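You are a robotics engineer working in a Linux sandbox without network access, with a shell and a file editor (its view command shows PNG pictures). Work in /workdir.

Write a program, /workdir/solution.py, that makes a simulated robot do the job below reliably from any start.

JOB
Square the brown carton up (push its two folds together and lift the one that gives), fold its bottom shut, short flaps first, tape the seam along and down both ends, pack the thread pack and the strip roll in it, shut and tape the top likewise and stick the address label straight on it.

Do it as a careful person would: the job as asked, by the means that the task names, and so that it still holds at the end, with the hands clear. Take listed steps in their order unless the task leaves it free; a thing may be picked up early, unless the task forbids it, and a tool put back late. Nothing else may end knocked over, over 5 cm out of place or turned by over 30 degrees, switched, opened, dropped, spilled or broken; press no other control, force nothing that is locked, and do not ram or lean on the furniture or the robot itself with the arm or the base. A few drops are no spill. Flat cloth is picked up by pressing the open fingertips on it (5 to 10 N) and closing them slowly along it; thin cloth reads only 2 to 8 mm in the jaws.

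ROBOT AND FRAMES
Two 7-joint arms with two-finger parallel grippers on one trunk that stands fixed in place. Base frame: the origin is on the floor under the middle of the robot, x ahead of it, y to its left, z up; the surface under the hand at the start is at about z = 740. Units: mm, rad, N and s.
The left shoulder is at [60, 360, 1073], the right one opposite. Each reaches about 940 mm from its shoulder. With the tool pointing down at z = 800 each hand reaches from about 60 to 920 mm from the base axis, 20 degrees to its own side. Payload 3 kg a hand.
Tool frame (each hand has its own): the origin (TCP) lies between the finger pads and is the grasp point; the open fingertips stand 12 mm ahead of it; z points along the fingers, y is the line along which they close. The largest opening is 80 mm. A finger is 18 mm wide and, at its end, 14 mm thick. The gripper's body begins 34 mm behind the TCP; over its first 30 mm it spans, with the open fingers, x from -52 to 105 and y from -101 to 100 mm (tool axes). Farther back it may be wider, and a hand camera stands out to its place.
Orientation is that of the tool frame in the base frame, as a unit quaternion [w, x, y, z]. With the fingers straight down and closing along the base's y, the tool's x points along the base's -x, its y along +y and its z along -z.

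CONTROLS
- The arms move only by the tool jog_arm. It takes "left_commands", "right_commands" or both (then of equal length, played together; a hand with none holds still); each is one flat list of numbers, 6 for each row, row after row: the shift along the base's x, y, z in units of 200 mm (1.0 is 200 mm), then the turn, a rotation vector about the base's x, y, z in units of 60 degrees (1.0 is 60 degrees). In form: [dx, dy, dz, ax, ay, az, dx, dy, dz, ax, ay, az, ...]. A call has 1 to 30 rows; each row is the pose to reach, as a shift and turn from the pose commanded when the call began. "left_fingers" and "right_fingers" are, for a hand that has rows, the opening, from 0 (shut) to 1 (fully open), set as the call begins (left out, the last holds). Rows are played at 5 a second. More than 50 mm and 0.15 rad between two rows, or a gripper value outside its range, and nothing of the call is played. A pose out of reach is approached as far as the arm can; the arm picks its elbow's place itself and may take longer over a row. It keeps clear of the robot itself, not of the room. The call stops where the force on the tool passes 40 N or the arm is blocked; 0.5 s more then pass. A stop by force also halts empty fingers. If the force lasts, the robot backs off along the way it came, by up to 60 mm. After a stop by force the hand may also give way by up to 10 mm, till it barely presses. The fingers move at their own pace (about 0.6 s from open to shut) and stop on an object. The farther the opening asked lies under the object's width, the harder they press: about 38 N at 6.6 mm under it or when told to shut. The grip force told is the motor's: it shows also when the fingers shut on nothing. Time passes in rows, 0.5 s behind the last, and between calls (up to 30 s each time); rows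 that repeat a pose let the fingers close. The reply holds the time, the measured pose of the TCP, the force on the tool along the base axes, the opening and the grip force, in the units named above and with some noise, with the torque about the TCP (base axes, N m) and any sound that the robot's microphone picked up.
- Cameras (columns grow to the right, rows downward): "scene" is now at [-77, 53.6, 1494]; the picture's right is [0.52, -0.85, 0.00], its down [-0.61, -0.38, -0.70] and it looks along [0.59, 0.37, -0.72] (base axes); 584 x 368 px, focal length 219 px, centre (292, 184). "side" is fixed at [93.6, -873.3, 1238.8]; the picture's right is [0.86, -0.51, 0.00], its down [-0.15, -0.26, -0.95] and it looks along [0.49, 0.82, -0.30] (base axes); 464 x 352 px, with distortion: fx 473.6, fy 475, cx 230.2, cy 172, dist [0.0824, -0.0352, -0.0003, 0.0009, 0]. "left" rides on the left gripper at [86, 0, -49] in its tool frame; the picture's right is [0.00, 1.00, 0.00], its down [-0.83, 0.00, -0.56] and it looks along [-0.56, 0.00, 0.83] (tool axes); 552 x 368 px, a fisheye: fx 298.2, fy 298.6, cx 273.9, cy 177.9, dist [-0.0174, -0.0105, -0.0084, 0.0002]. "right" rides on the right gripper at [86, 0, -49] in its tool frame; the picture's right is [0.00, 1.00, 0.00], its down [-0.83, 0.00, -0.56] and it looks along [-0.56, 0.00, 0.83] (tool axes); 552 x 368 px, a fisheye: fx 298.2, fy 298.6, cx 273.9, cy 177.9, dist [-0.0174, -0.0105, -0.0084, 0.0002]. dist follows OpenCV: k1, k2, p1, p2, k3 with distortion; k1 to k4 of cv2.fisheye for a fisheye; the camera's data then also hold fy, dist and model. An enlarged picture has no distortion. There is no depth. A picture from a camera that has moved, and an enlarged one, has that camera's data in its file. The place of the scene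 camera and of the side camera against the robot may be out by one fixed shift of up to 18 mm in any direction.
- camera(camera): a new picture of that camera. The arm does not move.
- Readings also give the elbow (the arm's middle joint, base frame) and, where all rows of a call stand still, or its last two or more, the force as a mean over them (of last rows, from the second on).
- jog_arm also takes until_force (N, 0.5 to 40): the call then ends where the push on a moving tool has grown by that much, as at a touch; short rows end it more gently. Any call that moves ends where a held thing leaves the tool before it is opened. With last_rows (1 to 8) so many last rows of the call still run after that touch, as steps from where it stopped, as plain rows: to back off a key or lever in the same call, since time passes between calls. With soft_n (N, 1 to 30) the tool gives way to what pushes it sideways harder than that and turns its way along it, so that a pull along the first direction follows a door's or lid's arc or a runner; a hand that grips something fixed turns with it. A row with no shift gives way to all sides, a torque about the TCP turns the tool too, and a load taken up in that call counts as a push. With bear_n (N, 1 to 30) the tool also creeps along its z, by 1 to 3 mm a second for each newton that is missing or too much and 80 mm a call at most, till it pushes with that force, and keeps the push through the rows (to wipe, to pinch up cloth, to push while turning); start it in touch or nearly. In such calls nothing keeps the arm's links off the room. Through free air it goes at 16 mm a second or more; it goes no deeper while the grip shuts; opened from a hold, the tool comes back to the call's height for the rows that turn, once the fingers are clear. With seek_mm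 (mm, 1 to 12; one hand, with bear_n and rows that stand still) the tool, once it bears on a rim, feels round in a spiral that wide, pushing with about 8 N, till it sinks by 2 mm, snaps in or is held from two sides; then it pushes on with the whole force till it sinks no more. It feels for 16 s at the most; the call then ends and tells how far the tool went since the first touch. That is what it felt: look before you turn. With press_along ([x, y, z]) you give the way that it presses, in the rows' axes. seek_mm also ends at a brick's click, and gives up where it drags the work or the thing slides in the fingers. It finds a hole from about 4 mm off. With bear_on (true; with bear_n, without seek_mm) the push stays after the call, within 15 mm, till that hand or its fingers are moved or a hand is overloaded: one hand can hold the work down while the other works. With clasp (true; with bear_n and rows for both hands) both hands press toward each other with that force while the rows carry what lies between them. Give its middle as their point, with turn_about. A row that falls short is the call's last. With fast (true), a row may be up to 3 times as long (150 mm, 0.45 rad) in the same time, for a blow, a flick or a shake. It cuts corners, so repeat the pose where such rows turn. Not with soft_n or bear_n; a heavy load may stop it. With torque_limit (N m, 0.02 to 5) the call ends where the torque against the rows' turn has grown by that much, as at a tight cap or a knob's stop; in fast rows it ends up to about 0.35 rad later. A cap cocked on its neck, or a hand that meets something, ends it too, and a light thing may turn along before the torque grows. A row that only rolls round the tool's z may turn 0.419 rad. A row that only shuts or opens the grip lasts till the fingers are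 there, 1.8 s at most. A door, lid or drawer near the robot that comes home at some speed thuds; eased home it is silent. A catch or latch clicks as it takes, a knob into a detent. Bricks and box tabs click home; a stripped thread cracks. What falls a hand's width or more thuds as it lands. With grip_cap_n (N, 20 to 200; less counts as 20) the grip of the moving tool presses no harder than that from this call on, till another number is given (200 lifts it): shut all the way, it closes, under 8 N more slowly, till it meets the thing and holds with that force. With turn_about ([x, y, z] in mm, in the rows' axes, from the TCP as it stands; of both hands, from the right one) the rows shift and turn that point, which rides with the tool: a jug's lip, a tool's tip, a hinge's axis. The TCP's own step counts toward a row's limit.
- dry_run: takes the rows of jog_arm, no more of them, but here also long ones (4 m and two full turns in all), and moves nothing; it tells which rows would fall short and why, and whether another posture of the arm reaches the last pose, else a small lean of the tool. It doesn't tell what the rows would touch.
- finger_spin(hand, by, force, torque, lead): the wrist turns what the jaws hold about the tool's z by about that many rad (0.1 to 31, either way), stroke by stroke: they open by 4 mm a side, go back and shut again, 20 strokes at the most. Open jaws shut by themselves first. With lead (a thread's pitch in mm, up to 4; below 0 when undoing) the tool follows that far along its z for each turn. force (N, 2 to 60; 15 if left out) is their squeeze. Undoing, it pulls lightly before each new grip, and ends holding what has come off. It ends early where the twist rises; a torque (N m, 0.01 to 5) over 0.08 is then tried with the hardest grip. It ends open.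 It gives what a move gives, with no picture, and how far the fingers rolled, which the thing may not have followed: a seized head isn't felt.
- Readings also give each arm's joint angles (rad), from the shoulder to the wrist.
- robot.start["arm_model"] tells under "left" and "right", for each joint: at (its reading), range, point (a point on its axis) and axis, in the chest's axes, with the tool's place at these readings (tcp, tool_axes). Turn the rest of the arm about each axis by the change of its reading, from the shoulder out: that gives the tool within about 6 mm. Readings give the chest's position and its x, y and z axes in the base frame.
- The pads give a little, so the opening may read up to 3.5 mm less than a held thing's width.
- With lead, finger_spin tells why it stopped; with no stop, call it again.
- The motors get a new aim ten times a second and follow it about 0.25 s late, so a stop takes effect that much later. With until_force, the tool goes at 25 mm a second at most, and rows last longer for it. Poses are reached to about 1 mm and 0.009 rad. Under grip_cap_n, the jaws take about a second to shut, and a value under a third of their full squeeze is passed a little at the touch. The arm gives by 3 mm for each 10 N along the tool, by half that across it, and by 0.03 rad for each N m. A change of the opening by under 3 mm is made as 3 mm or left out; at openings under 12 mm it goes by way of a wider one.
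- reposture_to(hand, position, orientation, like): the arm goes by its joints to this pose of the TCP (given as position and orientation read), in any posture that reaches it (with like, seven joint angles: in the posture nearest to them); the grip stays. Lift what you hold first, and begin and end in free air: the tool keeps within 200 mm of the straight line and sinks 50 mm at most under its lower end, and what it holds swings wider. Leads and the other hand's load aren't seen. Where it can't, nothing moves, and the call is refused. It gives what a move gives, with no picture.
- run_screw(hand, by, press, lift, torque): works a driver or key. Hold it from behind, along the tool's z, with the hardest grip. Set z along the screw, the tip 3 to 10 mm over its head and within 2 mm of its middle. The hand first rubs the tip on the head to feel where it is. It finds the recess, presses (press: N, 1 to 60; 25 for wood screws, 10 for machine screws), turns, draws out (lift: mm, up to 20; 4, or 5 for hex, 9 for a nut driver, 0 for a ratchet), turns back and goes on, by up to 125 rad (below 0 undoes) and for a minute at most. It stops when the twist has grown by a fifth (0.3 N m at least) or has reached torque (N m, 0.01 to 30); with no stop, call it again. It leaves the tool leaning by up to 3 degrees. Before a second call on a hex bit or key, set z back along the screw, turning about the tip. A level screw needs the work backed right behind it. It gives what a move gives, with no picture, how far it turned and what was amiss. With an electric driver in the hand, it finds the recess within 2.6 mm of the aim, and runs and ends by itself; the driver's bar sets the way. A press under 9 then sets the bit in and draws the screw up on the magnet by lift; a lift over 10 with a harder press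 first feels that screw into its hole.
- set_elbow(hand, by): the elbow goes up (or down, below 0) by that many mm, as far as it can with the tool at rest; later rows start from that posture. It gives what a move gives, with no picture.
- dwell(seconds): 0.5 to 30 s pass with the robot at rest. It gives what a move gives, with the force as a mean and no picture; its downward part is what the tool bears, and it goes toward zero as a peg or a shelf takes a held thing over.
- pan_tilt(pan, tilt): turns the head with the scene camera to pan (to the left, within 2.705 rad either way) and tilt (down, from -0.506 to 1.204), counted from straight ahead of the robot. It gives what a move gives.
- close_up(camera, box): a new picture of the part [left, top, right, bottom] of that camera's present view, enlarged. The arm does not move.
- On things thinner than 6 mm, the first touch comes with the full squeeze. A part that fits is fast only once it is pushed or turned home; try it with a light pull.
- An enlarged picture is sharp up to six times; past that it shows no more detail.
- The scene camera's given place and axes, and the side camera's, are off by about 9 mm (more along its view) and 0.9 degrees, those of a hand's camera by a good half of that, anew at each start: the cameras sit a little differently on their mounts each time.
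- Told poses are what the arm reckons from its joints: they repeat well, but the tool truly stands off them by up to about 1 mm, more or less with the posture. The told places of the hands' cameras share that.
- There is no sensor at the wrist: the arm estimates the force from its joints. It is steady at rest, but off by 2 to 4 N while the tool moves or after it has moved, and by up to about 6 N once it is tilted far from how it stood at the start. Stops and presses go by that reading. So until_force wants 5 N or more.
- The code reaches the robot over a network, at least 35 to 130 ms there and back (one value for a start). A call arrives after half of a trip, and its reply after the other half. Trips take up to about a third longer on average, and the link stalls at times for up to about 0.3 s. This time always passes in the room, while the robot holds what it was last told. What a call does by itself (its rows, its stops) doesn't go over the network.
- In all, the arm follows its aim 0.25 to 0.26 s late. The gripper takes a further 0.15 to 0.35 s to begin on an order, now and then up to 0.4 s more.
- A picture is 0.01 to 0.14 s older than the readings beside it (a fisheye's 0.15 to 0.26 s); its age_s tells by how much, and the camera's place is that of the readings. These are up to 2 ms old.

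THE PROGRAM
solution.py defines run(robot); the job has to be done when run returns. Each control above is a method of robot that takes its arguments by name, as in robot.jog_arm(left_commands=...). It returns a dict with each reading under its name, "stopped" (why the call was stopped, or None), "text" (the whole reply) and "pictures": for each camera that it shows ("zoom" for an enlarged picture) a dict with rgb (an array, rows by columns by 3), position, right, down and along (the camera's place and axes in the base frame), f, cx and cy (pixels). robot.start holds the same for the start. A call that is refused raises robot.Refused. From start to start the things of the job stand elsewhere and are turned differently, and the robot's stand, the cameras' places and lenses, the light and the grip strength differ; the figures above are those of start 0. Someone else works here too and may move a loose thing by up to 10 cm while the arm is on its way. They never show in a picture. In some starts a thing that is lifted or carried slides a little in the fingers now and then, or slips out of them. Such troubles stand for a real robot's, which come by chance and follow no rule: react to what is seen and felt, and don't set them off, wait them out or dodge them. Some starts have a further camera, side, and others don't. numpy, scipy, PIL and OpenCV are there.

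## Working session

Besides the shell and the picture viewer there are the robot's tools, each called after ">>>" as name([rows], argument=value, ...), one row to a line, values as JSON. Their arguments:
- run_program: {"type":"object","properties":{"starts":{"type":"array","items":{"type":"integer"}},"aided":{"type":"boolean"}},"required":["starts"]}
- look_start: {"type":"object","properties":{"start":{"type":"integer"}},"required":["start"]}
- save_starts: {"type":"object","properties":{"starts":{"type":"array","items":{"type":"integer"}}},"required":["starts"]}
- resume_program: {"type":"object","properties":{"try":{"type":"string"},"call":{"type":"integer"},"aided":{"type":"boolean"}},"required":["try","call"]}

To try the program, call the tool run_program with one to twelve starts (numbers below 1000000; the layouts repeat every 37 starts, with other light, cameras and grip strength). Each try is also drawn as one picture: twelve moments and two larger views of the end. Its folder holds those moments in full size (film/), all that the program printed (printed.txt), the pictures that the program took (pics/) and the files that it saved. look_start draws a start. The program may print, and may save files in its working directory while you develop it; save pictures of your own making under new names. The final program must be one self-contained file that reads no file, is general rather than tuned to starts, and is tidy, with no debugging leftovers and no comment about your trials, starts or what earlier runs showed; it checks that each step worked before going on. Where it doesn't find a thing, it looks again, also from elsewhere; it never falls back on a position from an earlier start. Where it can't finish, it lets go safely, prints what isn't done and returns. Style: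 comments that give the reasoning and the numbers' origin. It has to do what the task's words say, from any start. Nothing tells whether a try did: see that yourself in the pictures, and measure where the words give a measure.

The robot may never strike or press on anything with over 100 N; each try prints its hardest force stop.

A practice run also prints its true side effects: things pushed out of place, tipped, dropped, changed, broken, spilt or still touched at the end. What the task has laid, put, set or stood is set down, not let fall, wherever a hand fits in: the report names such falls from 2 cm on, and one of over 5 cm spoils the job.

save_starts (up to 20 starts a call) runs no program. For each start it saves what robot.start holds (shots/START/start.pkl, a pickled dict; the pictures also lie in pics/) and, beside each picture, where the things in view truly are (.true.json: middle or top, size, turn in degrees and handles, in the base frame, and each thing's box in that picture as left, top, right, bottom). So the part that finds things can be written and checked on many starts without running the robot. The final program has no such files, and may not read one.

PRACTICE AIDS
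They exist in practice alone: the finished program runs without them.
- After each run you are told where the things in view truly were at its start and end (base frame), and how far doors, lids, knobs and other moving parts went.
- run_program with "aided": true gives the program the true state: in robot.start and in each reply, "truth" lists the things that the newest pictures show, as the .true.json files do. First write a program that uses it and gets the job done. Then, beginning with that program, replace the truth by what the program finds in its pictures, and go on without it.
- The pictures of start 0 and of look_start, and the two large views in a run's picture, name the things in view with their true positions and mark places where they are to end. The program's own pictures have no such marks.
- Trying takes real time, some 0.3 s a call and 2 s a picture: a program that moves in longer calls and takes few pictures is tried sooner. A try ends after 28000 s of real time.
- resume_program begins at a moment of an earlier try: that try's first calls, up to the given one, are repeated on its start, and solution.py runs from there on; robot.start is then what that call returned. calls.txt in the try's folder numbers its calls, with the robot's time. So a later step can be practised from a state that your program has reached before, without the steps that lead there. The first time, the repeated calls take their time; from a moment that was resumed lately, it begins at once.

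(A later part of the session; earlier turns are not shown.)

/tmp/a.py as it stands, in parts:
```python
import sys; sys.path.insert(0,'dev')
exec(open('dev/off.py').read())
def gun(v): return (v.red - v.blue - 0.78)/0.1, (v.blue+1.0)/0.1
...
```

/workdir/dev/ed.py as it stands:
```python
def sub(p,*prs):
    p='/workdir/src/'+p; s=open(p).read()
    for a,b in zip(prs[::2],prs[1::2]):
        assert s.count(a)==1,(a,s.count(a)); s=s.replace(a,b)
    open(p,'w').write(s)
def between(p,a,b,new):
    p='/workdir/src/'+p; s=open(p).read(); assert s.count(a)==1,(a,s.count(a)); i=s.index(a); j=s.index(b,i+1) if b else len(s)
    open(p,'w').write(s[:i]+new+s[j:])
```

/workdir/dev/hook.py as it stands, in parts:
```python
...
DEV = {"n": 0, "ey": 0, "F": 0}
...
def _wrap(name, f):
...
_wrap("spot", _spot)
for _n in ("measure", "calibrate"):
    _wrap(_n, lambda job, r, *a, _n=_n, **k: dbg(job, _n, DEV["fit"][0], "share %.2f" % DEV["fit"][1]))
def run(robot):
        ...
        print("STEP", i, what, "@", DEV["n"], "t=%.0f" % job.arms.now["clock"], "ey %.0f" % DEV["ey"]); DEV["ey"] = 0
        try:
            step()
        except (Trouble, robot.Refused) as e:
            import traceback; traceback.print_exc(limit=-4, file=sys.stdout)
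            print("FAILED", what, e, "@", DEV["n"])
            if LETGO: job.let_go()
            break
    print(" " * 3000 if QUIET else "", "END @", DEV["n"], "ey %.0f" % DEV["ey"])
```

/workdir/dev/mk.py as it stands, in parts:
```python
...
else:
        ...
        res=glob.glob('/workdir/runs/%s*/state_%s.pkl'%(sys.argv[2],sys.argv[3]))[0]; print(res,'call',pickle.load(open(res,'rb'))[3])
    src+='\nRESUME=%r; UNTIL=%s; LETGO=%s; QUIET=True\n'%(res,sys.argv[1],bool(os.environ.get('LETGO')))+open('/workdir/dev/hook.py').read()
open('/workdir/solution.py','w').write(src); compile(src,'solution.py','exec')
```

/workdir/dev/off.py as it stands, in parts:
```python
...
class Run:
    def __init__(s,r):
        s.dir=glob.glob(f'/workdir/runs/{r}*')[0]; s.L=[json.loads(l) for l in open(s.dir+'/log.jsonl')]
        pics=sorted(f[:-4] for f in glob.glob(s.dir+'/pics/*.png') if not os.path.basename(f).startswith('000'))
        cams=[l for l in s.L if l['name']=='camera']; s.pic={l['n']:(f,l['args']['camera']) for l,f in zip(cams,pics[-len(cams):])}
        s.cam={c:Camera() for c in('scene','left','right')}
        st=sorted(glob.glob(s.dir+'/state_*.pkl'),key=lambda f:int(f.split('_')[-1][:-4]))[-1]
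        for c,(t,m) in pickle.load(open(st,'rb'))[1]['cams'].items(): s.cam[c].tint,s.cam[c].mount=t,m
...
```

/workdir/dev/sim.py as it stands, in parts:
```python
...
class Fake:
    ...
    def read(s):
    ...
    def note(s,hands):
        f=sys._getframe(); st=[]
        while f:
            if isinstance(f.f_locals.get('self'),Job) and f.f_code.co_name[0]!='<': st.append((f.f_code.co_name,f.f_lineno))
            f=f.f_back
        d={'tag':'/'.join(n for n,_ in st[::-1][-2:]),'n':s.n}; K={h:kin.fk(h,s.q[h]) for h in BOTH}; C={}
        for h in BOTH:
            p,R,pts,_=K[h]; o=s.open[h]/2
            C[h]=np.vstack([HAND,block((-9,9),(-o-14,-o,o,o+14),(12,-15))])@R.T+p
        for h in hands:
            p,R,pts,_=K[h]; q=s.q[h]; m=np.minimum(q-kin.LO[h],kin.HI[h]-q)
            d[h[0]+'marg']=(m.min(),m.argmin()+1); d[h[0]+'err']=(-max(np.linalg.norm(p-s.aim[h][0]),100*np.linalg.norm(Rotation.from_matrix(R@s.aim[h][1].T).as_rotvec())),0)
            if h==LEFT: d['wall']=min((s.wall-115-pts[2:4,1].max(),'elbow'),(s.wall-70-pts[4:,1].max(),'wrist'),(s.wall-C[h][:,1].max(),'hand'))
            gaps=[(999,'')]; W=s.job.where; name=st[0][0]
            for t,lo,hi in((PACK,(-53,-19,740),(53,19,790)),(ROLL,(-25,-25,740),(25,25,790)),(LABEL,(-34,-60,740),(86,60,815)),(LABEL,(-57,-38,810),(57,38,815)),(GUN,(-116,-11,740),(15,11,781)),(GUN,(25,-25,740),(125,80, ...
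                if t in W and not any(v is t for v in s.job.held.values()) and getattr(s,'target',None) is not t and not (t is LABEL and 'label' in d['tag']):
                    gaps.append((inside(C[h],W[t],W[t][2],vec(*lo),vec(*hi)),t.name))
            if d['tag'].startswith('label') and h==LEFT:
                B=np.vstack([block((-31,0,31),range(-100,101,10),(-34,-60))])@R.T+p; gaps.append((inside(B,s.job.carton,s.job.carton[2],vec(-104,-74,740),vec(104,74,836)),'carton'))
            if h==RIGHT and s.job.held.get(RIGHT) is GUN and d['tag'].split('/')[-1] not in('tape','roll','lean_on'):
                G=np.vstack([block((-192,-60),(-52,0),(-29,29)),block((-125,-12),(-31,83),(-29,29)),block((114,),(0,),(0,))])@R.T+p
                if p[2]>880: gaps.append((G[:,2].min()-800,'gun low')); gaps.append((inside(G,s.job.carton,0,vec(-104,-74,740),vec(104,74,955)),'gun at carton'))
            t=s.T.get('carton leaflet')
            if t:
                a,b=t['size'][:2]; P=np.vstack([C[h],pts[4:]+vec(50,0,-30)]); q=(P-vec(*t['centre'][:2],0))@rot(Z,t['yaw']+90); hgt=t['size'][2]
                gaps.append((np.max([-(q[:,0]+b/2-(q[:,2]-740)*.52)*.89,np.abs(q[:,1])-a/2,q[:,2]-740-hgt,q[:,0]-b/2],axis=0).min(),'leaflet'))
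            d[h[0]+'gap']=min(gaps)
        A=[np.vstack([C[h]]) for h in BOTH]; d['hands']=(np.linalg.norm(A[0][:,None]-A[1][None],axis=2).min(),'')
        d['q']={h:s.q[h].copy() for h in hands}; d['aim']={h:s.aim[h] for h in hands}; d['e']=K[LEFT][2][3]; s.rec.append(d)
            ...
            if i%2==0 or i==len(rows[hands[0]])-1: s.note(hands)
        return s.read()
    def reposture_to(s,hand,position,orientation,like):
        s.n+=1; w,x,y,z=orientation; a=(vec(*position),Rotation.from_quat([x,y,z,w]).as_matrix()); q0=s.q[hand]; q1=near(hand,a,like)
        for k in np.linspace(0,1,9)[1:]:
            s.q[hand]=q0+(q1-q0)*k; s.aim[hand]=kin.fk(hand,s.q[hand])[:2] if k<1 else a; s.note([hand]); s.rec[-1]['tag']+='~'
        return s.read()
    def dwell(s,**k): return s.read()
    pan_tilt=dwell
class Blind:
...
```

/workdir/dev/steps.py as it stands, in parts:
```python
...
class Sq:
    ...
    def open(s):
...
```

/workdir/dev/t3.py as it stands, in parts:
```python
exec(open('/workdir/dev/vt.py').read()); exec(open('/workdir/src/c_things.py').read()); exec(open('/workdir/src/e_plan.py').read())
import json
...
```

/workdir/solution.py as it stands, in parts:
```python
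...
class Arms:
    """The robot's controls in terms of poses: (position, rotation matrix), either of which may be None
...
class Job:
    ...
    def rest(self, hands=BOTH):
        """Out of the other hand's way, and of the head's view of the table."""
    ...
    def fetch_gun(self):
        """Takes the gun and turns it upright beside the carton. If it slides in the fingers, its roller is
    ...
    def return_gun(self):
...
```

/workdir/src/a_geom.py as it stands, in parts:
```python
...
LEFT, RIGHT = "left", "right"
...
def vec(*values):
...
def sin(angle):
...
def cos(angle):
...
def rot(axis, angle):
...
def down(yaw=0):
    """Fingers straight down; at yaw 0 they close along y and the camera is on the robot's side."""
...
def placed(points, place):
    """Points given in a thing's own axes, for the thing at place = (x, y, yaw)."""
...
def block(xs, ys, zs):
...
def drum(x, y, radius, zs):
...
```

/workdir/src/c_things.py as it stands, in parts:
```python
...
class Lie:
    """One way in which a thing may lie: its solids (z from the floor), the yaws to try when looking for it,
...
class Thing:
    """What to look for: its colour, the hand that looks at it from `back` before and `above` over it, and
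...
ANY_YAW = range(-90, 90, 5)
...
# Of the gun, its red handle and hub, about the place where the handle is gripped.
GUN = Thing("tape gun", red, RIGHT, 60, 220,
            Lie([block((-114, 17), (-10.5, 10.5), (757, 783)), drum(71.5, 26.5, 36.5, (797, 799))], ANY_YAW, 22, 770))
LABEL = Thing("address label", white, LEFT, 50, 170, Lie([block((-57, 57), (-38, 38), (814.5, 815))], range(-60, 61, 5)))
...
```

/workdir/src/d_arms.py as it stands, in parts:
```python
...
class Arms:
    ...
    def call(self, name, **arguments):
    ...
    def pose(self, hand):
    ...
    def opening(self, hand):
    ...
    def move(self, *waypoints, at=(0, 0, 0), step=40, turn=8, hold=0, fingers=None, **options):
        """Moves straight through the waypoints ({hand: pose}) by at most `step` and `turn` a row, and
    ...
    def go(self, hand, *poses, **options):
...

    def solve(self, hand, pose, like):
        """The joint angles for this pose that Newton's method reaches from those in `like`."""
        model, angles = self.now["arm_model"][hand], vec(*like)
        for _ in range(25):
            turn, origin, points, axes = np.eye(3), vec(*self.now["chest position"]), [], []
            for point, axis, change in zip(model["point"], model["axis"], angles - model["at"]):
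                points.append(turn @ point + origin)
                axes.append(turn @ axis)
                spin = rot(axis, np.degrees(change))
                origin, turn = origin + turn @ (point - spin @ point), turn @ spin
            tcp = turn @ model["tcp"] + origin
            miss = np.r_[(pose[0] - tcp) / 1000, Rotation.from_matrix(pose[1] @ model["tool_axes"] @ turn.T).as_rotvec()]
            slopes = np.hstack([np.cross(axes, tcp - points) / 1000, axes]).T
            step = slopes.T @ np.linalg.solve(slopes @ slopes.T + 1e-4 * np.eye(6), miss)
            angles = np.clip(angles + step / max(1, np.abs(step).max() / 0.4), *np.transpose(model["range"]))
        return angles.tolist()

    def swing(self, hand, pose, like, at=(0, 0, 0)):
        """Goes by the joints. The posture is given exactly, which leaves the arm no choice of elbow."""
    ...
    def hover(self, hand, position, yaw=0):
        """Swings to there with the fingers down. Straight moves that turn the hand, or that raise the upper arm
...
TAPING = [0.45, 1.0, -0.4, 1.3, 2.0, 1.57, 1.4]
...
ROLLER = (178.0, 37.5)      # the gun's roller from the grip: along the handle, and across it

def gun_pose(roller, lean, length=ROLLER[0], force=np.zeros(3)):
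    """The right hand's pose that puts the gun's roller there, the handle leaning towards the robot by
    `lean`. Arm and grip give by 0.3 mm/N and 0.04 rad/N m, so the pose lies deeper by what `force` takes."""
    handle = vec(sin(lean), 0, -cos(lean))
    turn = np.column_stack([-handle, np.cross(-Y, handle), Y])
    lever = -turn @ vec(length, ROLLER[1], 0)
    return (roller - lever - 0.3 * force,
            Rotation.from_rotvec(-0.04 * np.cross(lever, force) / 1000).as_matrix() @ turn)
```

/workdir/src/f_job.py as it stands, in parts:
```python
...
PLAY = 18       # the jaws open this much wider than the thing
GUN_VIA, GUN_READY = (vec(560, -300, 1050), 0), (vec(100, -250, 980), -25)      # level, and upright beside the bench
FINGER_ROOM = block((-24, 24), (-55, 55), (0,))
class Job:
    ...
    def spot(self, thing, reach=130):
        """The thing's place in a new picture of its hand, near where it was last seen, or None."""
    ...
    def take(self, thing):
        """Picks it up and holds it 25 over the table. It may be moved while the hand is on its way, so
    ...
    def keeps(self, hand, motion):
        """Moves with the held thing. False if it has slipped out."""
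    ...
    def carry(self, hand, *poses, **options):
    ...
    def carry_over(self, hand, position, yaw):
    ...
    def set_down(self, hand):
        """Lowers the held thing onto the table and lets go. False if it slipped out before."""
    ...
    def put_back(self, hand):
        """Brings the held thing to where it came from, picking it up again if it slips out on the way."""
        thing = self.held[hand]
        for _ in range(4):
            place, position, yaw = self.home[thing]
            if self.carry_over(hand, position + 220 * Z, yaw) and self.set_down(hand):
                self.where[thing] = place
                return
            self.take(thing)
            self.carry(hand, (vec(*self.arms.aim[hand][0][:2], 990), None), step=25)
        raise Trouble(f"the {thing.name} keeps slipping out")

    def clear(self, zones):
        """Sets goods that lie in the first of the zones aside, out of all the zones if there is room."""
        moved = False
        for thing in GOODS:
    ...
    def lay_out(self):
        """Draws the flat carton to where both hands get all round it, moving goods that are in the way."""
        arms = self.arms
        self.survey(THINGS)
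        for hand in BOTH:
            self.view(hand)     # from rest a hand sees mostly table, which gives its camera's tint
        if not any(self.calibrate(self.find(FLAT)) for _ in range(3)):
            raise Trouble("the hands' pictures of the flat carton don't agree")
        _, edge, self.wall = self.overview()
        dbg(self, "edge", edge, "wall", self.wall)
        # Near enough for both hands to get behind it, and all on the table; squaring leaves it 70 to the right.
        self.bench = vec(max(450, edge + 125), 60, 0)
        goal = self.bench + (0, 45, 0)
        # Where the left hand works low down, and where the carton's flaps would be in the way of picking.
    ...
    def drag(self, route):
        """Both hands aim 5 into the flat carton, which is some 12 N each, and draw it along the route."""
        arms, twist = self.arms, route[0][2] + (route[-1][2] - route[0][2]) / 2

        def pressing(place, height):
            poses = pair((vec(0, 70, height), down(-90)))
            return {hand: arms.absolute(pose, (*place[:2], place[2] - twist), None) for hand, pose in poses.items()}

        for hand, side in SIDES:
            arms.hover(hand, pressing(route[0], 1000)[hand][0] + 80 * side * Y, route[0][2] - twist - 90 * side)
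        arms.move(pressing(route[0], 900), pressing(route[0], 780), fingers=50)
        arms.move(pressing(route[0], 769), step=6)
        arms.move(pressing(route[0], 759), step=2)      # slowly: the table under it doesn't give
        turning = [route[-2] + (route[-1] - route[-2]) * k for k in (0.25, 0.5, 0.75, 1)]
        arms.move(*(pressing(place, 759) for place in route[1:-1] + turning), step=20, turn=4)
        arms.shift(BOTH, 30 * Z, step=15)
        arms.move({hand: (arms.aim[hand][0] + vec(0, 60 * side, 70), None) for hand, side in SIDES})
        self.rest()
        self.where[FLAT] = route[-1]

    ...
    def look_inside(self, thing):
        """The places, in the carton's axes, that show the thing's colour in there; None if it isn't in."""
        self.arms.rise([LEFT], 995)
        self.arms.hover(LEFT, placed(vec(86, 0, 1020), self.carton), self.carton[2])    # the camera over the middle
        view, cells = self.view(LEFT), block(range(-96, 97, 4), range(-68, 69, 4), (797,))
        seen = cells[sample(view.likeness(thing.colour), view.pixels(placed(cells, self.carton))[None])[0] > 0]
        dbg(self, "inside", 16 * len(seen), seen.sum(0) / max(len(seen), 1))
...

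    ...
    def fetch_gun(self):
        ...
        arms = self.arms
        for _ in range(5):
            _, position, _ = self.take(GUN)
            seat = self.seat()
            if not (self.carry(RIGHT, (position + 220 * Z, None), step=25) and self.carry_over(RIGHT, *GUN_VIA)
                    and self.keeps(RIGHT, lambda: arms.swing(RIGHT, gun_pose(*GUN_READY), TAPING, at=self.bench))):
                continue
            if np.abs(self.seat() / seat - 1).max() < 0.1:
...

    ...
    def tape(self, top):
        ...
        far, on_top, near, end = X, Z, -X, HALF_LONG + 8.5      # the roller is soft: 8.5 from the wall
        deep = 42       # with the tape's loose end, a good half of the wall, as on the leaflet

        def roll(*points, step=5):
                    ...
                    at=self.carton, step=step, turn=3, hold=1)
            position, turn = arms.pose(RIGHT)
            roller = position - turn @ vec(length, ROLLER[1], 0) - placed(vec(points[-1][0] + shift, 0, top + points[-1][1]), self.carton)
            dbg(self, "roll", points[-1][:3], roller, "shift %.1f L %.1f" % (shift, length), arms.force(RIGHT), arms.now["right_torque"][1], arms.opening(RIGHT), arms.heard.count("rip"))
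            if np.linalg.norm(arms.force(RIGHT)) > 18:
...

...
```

View /workdir/dev/m.png

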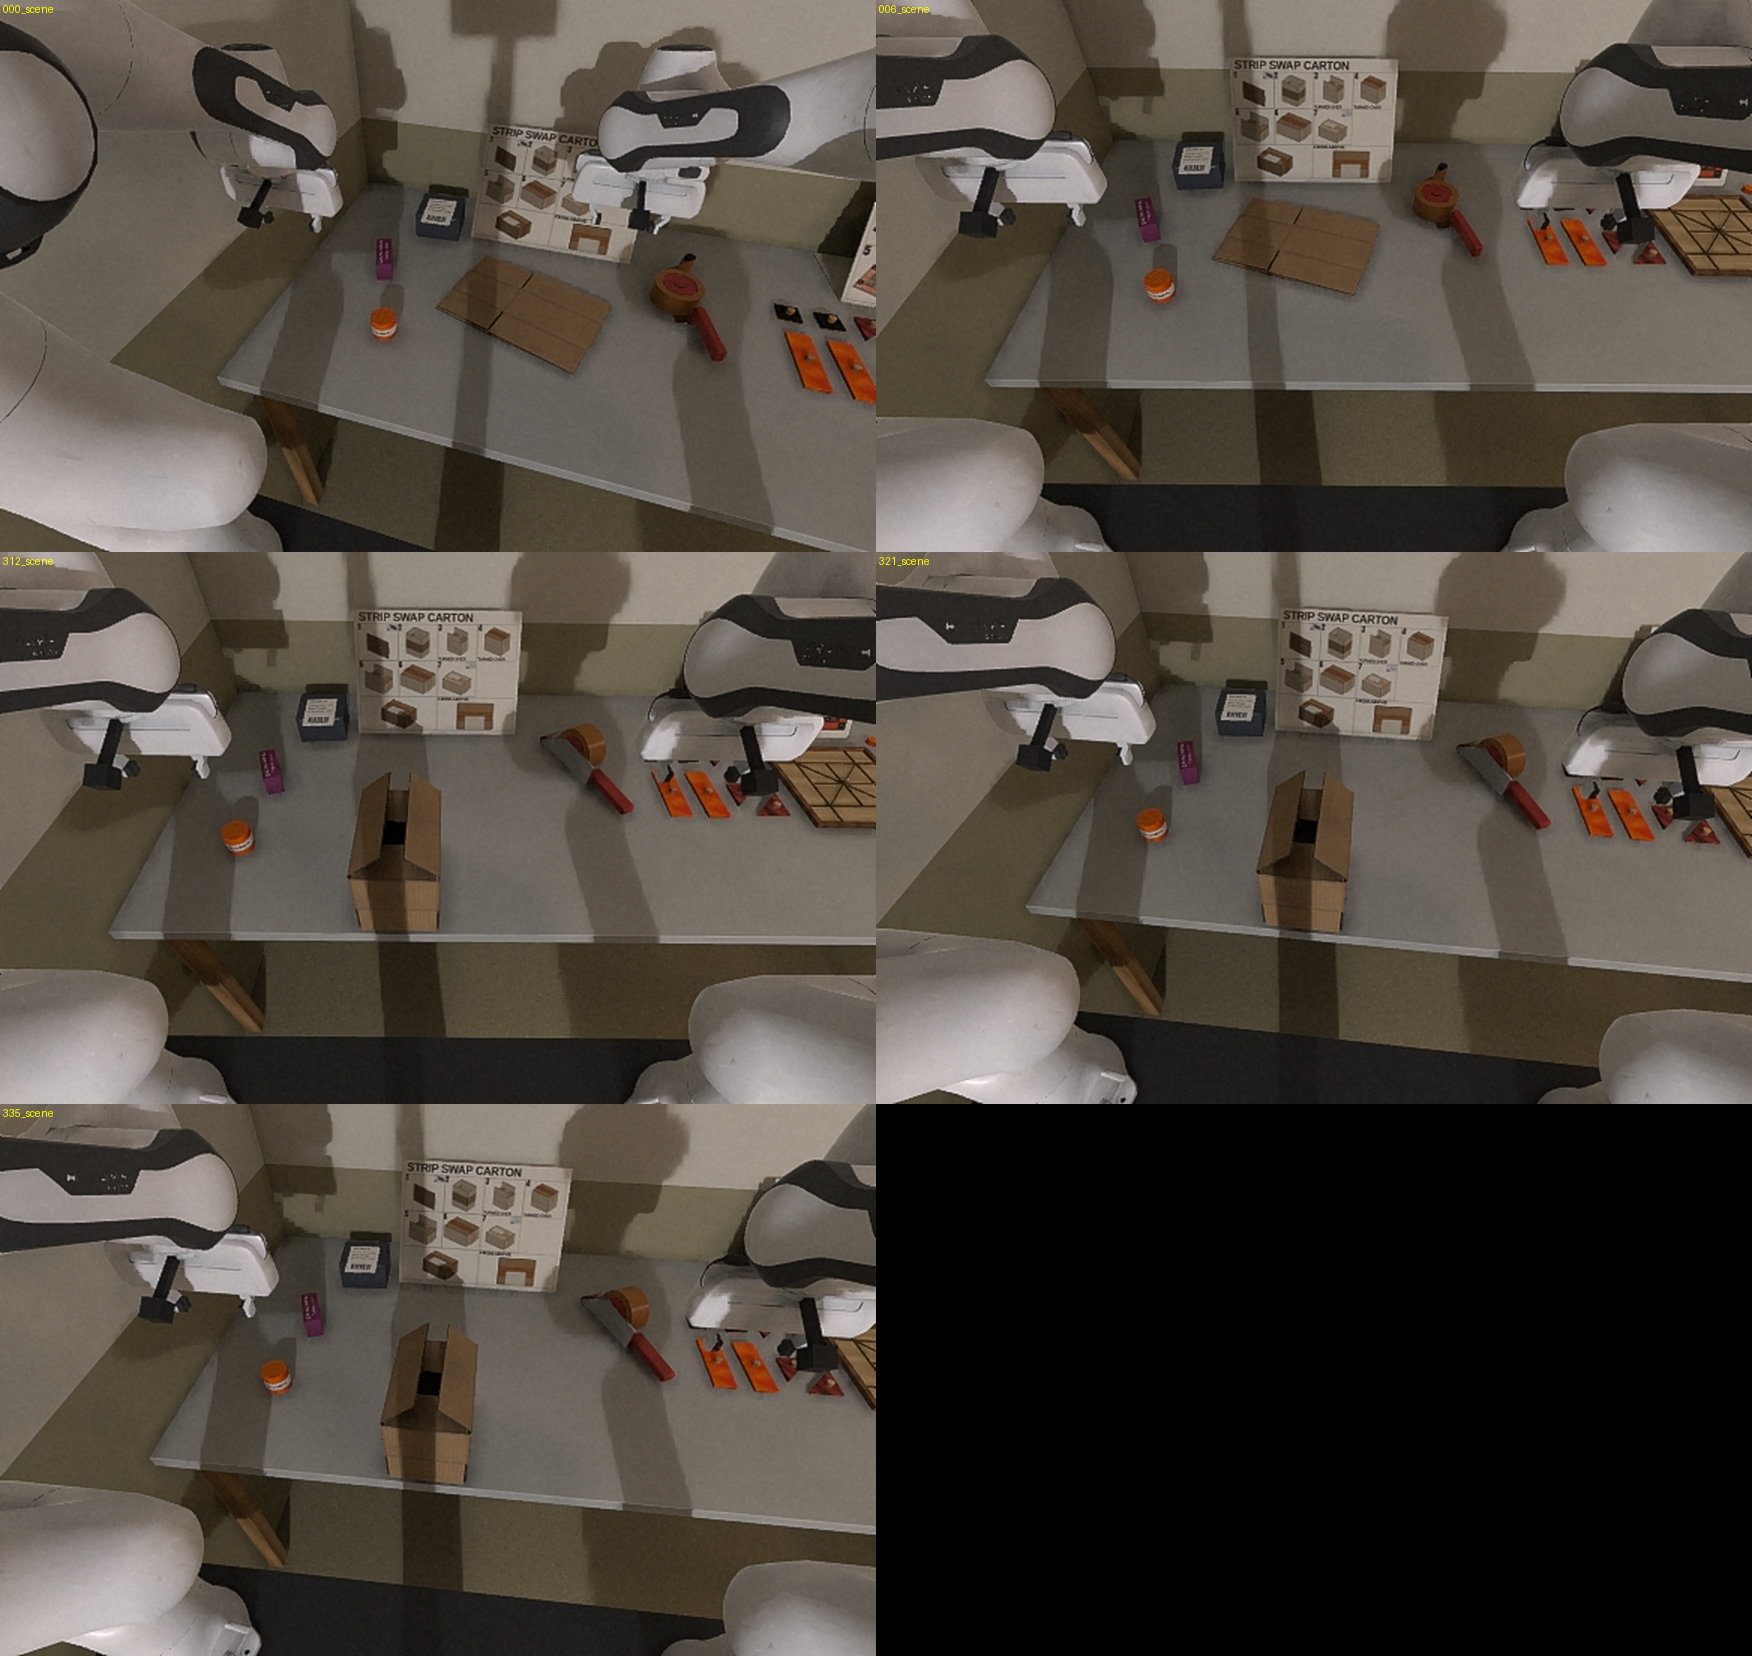

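```bash
cd /workdir; python3 - <<'E'
s=open('dev/off.py').read()
s=s.replace("st=sorted(glob.glob(s.dir+'/state_*.pkl'),","st=sorted(glob.glob(s.dir+'/state_*.pkl') or glob.glob('/workdir/runs/07[79]_'+s.dir.split('_')[-1]+'/state_*.pkl'),")
open('dev/off.py','w').write(s)
E
sed -i "/if r=='078':/,+1d" /tmp/a.py; rm dev/m.png; python3 /tmp/a.py
```

```text
079_start32 242 {'name': 'red tape gun', 'centre': [794.0, -326.0, 769.0], 'size': [307.0, 125.0, 58.0], 'yaw': 12.0, 'tilt': 0, 'foot_top_z': [740.0, 798.0], 'handles': [[707.0, -362.0, 769.0]]}
078 279 {'name': 'red tape gun', 'centre': [522.0, -38.0, 767.0], 'size': [307.0, 125.0, 58.0], 'yaw': -2.0, 'tilt': 176, 'foot_top_z': [727.0, 808.0], 'handles': [[429.0, -18.0, 761.0]]}
079_start26 310 {'name': 'red tape gun', 'centre': [658.0, -201.0, 789.0], 'size': [307.0, 125.0, 58.0], 'yaw': 177.0, 'tilt': 90, 'foot_top_z': [676.0, 903.0], 'handles': [[751.0, -207.0, 772.0]]}
079_start32 267 {'name': 'red tape gun', 'centre': [779.0, -371.0, 786.0], 'size': [307.0, 125.0, 58.0], 'yaw': 27.0, 'tilt': 90, 'foot_top_z': [706.0, 865.0], 'handles': [[698.0, -412.0, 758.0]]}
079_start26 329 {'name': 'red tape gun', 'centre': [658.0, -201.0, 789.0], 'size': [307.0, 125.0, 58.0], 'yaw': 177.0, 'tilt': 90, 'foot_top_z': [676.0, 903.0], 'handles': [[751.0, -207.0, 772.0]]}
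079_start32 290 {'name': 'red tape gun', 'centre': [779.0, -371.0, 786.0], 'size': [307.0, 125.0, 58.0], 'yaw': 27.0, 'tilt': 90, 'foot_top_z': [706.0, 865.0], 'handles': [[698.0, -412.0, 758.0]]}
```

View /workdir/dev/m.png

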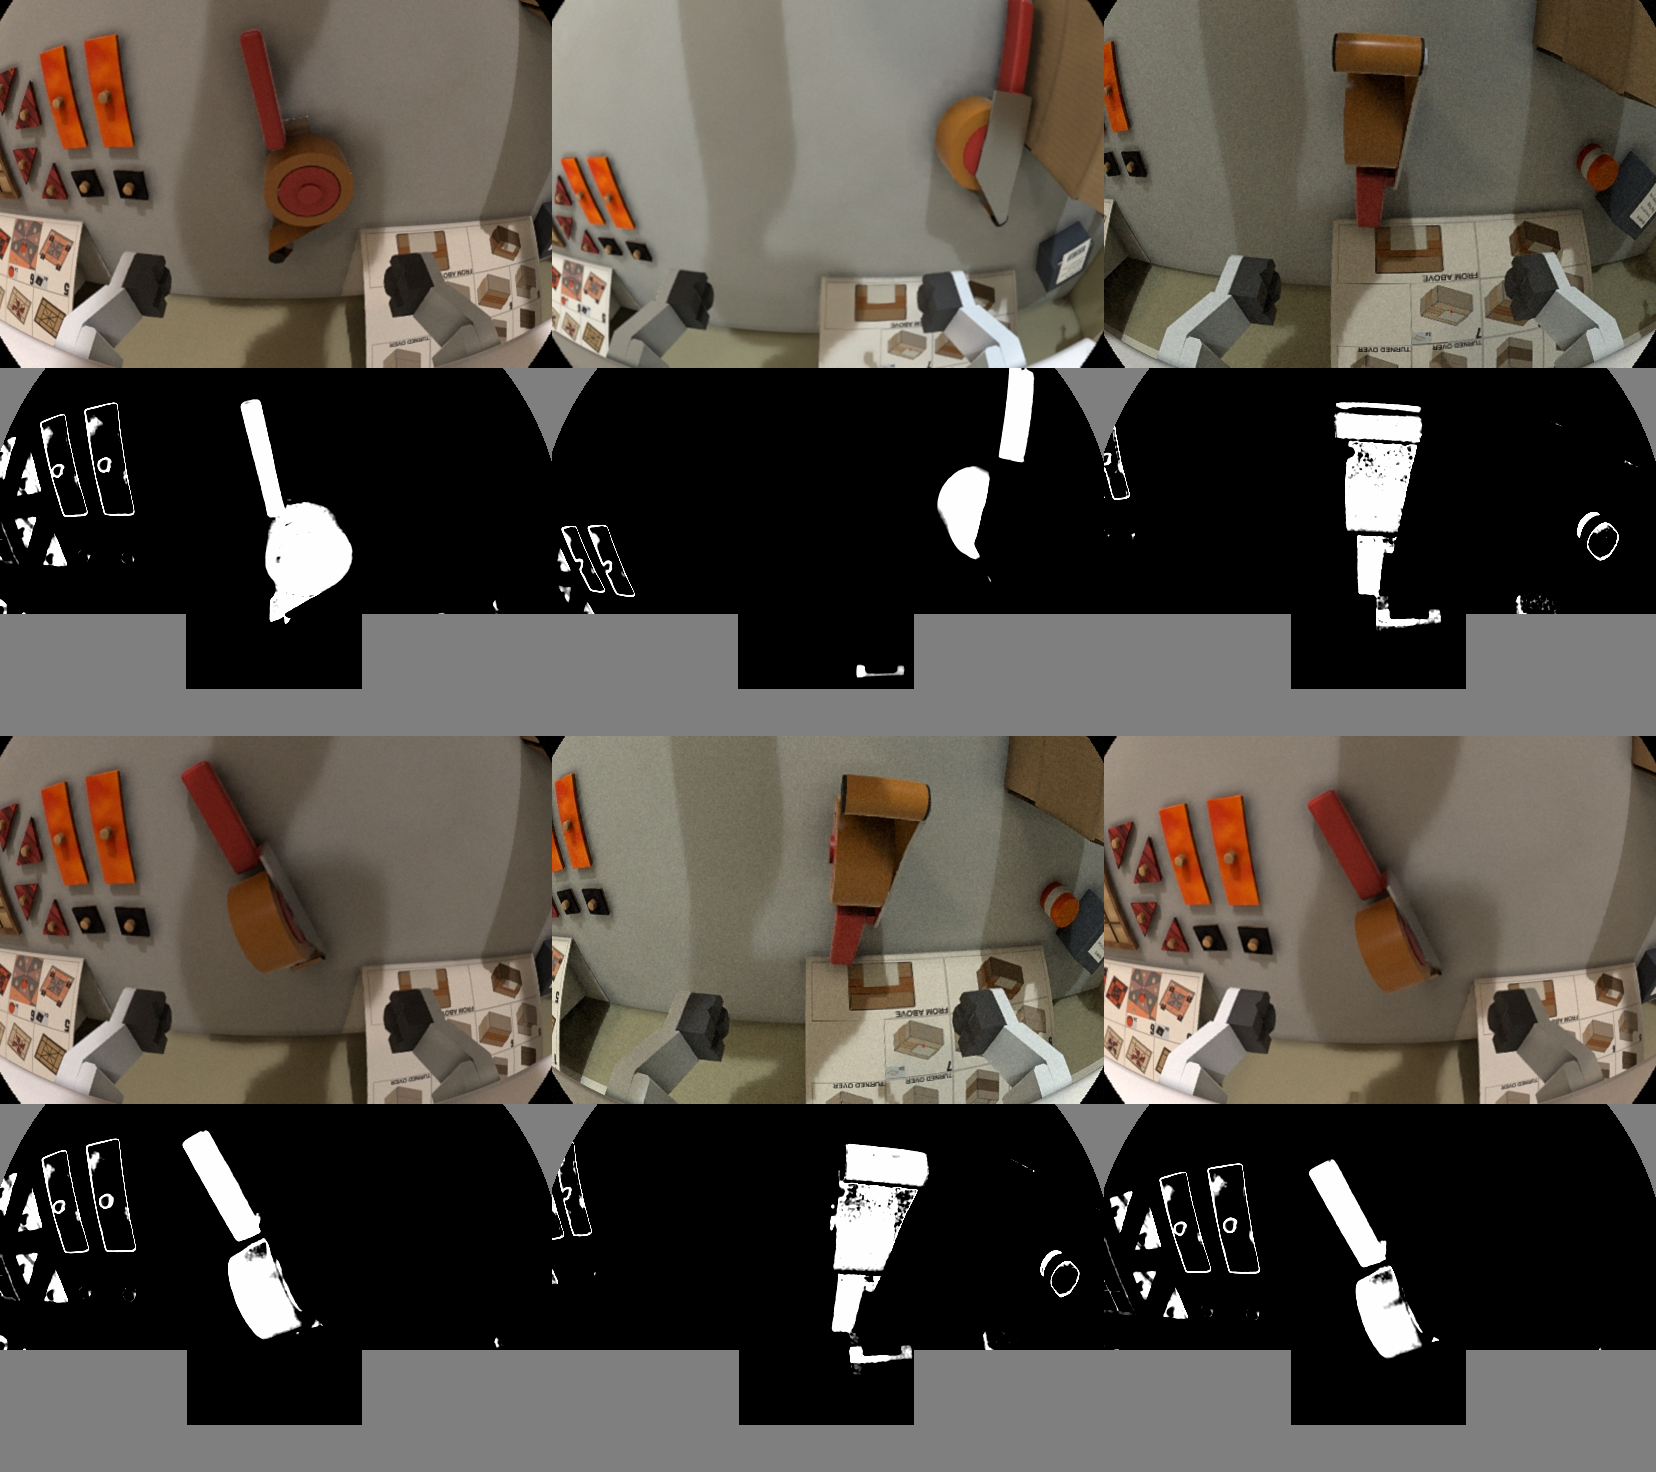

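```bash
cd /workdir; cat > /tmp/e.py <<'E'
exec(open('dev/ed.py').read())
sub('d_arms.py','''def gun_pose(roller, lean''','''GUN_SPOT = (500, -250)      # right of the work place, with room for the gun to turn all round


def gun_route(start, end):
    """Poses that bring the level gun from one place to another. It is heavy enough to knock things over
    if it falls, so it stays 35 over the table, and turns only at its spot."""
    turning = [(*GUN_SPOT, yaw) for yaw in np.linspace(start[2], end[2], 4)]
    places = [start, (GUN_SPOT[0], *start[1:]), *turning, (GUN_SPOT[0], *end[1:]), end]
    return [(vec(x, y, 805), down(yaw)) for x, y, yaw in places]


# From lying there with its head to the right up to hanging from its handle, the head staying low.
GUN_RISING = [(vec(*GUN_SPOT, 805) + (0, 130 * (cos(a) - 1), 160 * sin(a)), rot(X, a) @ down(-90)) for a in range(0, 91, 15)]


def gun_pose(roller, lean''',
'''    def solve(self, hand''','''    def tuck(self):
        """Raises the left elbow, which brings it in, away from the wall."""
        if self.now["left_elbow"][1] > 320:
            self.call("set_elbow", hand=LEFT, by=150)

    def solve(self, hand''')
sub('c_things.py','''GUN = Thing("tape gun", red, RIGHT, 60, 220,
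            Lie([block((-114, 17), (-10.5, 10.5), (757, 783)), drum(71.5, 26.5, 36.5, (797, 799))], ANY_YAW, 22, 770))''',
'''GUN_REDS = [block((-114, 17), (-10.5, 10.5), (757, 783)), drum(71.5, 26.5, 36.5, (797, 799))]
GUN = Thing("tape gun", red, RIGHT, 60, 220, Lie(GUN_REDS, ANY_YAW, 22, 770), Lie(GUN_REDS, range(-125, 235, 5), 22, 770))''')
sub('f_job.py','''GUN_VIA, GUN_READY = (vec(560, -300, 1050), 0), (vec(100, -250, 980), -25)      # level, and upright beside the bench''',
'''GUN_READY = gun_pose(vec(100, -250, 980), -25)      # upright beside the work place''',
'''            place, position, yaw = self.home[thing]
            if self.carry_over(hand, position + 220 * Z, yaw) and self.set_down(hand):
                self.where[thing] = place
                return
            self.take(thing)
            self.carry(hand, (vec(*self.arms.aim[hand][0][:2], 990), None), step=25)
''','''            place, position, yaw = self.home[thing]
            if thing is GUN:
                over = self.carry(hand, *gun_route(self.where[GUN], place))
            else:
                over = (self.carry(hand, (vec(*self.arms.aim[hand][0][:2], 990), None), step=25)
                        and self.carry_over(hand, position + 200 * Z, yaw))
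            if over and self.set_down(hand):
                self.where[thing] = place
                return
            self.take(thing)
''',
'''            _, position, _ = self.take(GUN)
            seat = self.seat()
            if not (self.carry(RIGHT, (position + 220 * Z, None), step=25) and self.carry_over(RIGHT, *GUN_VIA)
                    and self.keeps(RIGHT, lambda: arms.swing(RIGHT, gun_pose(*GUN_READY), TAPING, at=self.bench))):
''','''            place, _, _ = self.take(GUN)
            seat = self.seat()
            if not (self.carry(RIGHT, *gun_route(place, (*GUN_SPOT, -90)), *GUN_RISING)
                    and self.keeps(RIGHT, lambda: arms.swing(RIGHT, GUN_READY, TAPING, at=self.bench))):
''',
'''        arms = self.arms
        if not (self.carry(RIGHT, gun_pose(*GUN_READY), at=self.bench) and self.carry_over(RIGHT, *GUN_VIA)):
            self.take(GUN)
''','''        self.where[GUN] = vec(*GUN_SPOT, -90)
        if not (self.carry(RIGHT, GUN_READY, at=self.bench) and self.carry(RIGHT, *GUN_RISING[::-1])):
            self.take(GUN)
''',
'''        self.arms.hover(LEFT, placed(vec(86, 0, 1020), self.carton), self.carton[2])    # the camera over the middle
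''','''        self.arms.hover(LEFT, placed(vec(60, 0, 1000), self.carton), self.carton[2])
        self.arms.go(LEFT, (vec(53, 0, 990), rot(Y, 28) @ down()), at=self.carton, fingers=80)    # the camera looks down
''',
'''        turning = [route[-2] + (route[-1] - route[-2]) * k for k in (0.25, 0.5, 0.75, 1)]
        arms.move(*(pressing(place, 759) for place in route[1:-1] + turning), step=20, turn=4)
''','''        for start, end in zip(route, route[1:]):
            change = end - start
            count = int(np.ceil(max(np.linalg.norm(change[:2]) / 80, abs(change[2]) / 14)))
            for k in range(count):
                arms.tuck()
                arms.move(pressing(start + change * (k + 1) / count, 759), step=20, turn=4)
''',
'''            position, turn = arms.pose(RIGHT)
            roller = position - turn @ vec(length, ROLLER[1], 0) - placed(vec(points[-1][0] + shift, 0, top + points[-1][1]), self.carton)
''','''            (x, up, _, *push), (position, turn) = points[-1], arms.pose(RIGHT)
            lever = -turn @ vec(length, ROLLER[1], 0)
            # A weak grip is levered open: the handle then turns in it by the extra opening over the fingers' 18.
            give = max(arms.opening(RIGHT) - seated - 0.2, 0) / 18 * np.sign(np.cross(lever, sum(push, np.zeros(3)))[1])
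            roller = position + rot(Y, np.degrees(give)) @ lever - placed(vec(x + shift, 0, top + up), self.carton)
''',
'''        deep = 42       #''','''        seated = arms.opening(RIGHT)
        deep = 42       #''')
E
python3 /tmp/e.py; sed -i "s/if p\[2\]>880: gaps.append((G\[:,2\].min()-800,'gun low'));/if p[2]>800: gaps.append((G[:,2].min()-748,'gun low'));/; s/^    pan_tilt=dwell/    pan_tilt=set_elbow=dwell/" dev/sim.py; OMP_NUM_THREADS=1 python3 dev/sim.py 12 2>&1 | cut -c1-200
```

```text
5 seal rgap 0.00 gun at carton #189 starts [0, 1, 2, 3, 4] 37 [ 1.07 -0.36 -0.03  2.91  2.52  1.06 -0.48]
11 seal rgap 0.00 gun at carton #350 starts [0, 1, 2, 3, 4] 37 [ 1.11 -0.14 -0.11  2.91  2.54  1.25 -0.61]
12 label lgap 0.00 carton #376 starts [2, 3, 6, 9, 12] 17 [ 0.32  0.38  0.74  2.35 -1.18  1.54  0.67]
12 label/peel~ wall -5.22 hand #350 starts [6] 1 [-0.05  0.43 -0.05  1.76 -0.73  0.84  0.06]
0 carry/keeps lgap 5.00 address label #55 starts [36, 20, 27, 26, 24] 8 [ 0.42  0.75 -0.16  1.76  0.18  0.65  0.17]
0 clear/set_down lgap 5.00 address label #56 starts [36, 20, 27, 26, 24] 8 [ 0.42  0.75 -0.16  1.76  0.18  0.65  0.17]
0 lay_out/find~ wall 6.74 elbow #3 starts [27] 1 [ 0.5  -0.3  -0.1   2.36  0.01  1.08  0.39]
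0 lay_out/clear~ wall 4.29 elbow #27 starts [27] 1 [ 0.49 -0.32  0.02  2.18  0.09  1.28  0.47]
0 drag/rest~ wall 4.81 elbow #60 starts [29] 1 [ 0.45 -0.34 -0.28  2.72 -0.01  0.76 -0.43]
12 label/peel wall 6.70 elbow #402 starts [29] 1 [-0.24  0.63  0.27  2.   -2.29  0.63  0.66]
```

```bash
cd /workdir; python3 - <<'E'
s=open('dev/hook.py').read()
s=s.replace('''    print(" " * 3000''','''    if "after" in globals():
        try: after(job, job.arms)
        except (Trouble, robot.Refused) as e:
            import traceback; traceback.print_exc(limit=-4, file=sys.stdout); print("FAILED after", e, "@", DEV["n"])
    print(" " * 3000''')
s=s.replace('''for _n in ("measure", "calibrate"):''','''def _keeps(job, r, hand, *a):
    if not r: print("  #%d SLIP" % DEV["n"], hand, job.arms.pose(hand)[0], job.arms.pose(hand)[1][:, 2], "after %.1f s" % (job.arms.now["clock"] - DEV.get("t0", 0)))
_wrap("keeps", _keeps)
_grip = Arms.grip
def _g(self, hand, opening, **k):
    r = _grip(self, hand, opening, **k)
    if "grip_cap_n" in k: DEV["t0"] = self.now["clock"]
    return r
Arms.grip = _g
for _n in ("measure", "calibrate"):''')
open('dev/hook.py','w').write(s)
E
cat > dev/loop_gun.py <<'E'

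def after(job, arms):
    job.carton = job.bench.copy()
    for i in range(10):
        job.rest(); job.fetch_gun(); arms.call("dwell", seconds=8); job.return_gun(); print("LOOP", i, "@", DEV["n"])
E
python3 dev/mk.py 0; cat dev/loop_gun.py >> solution.py
```

```text
(no output)
```

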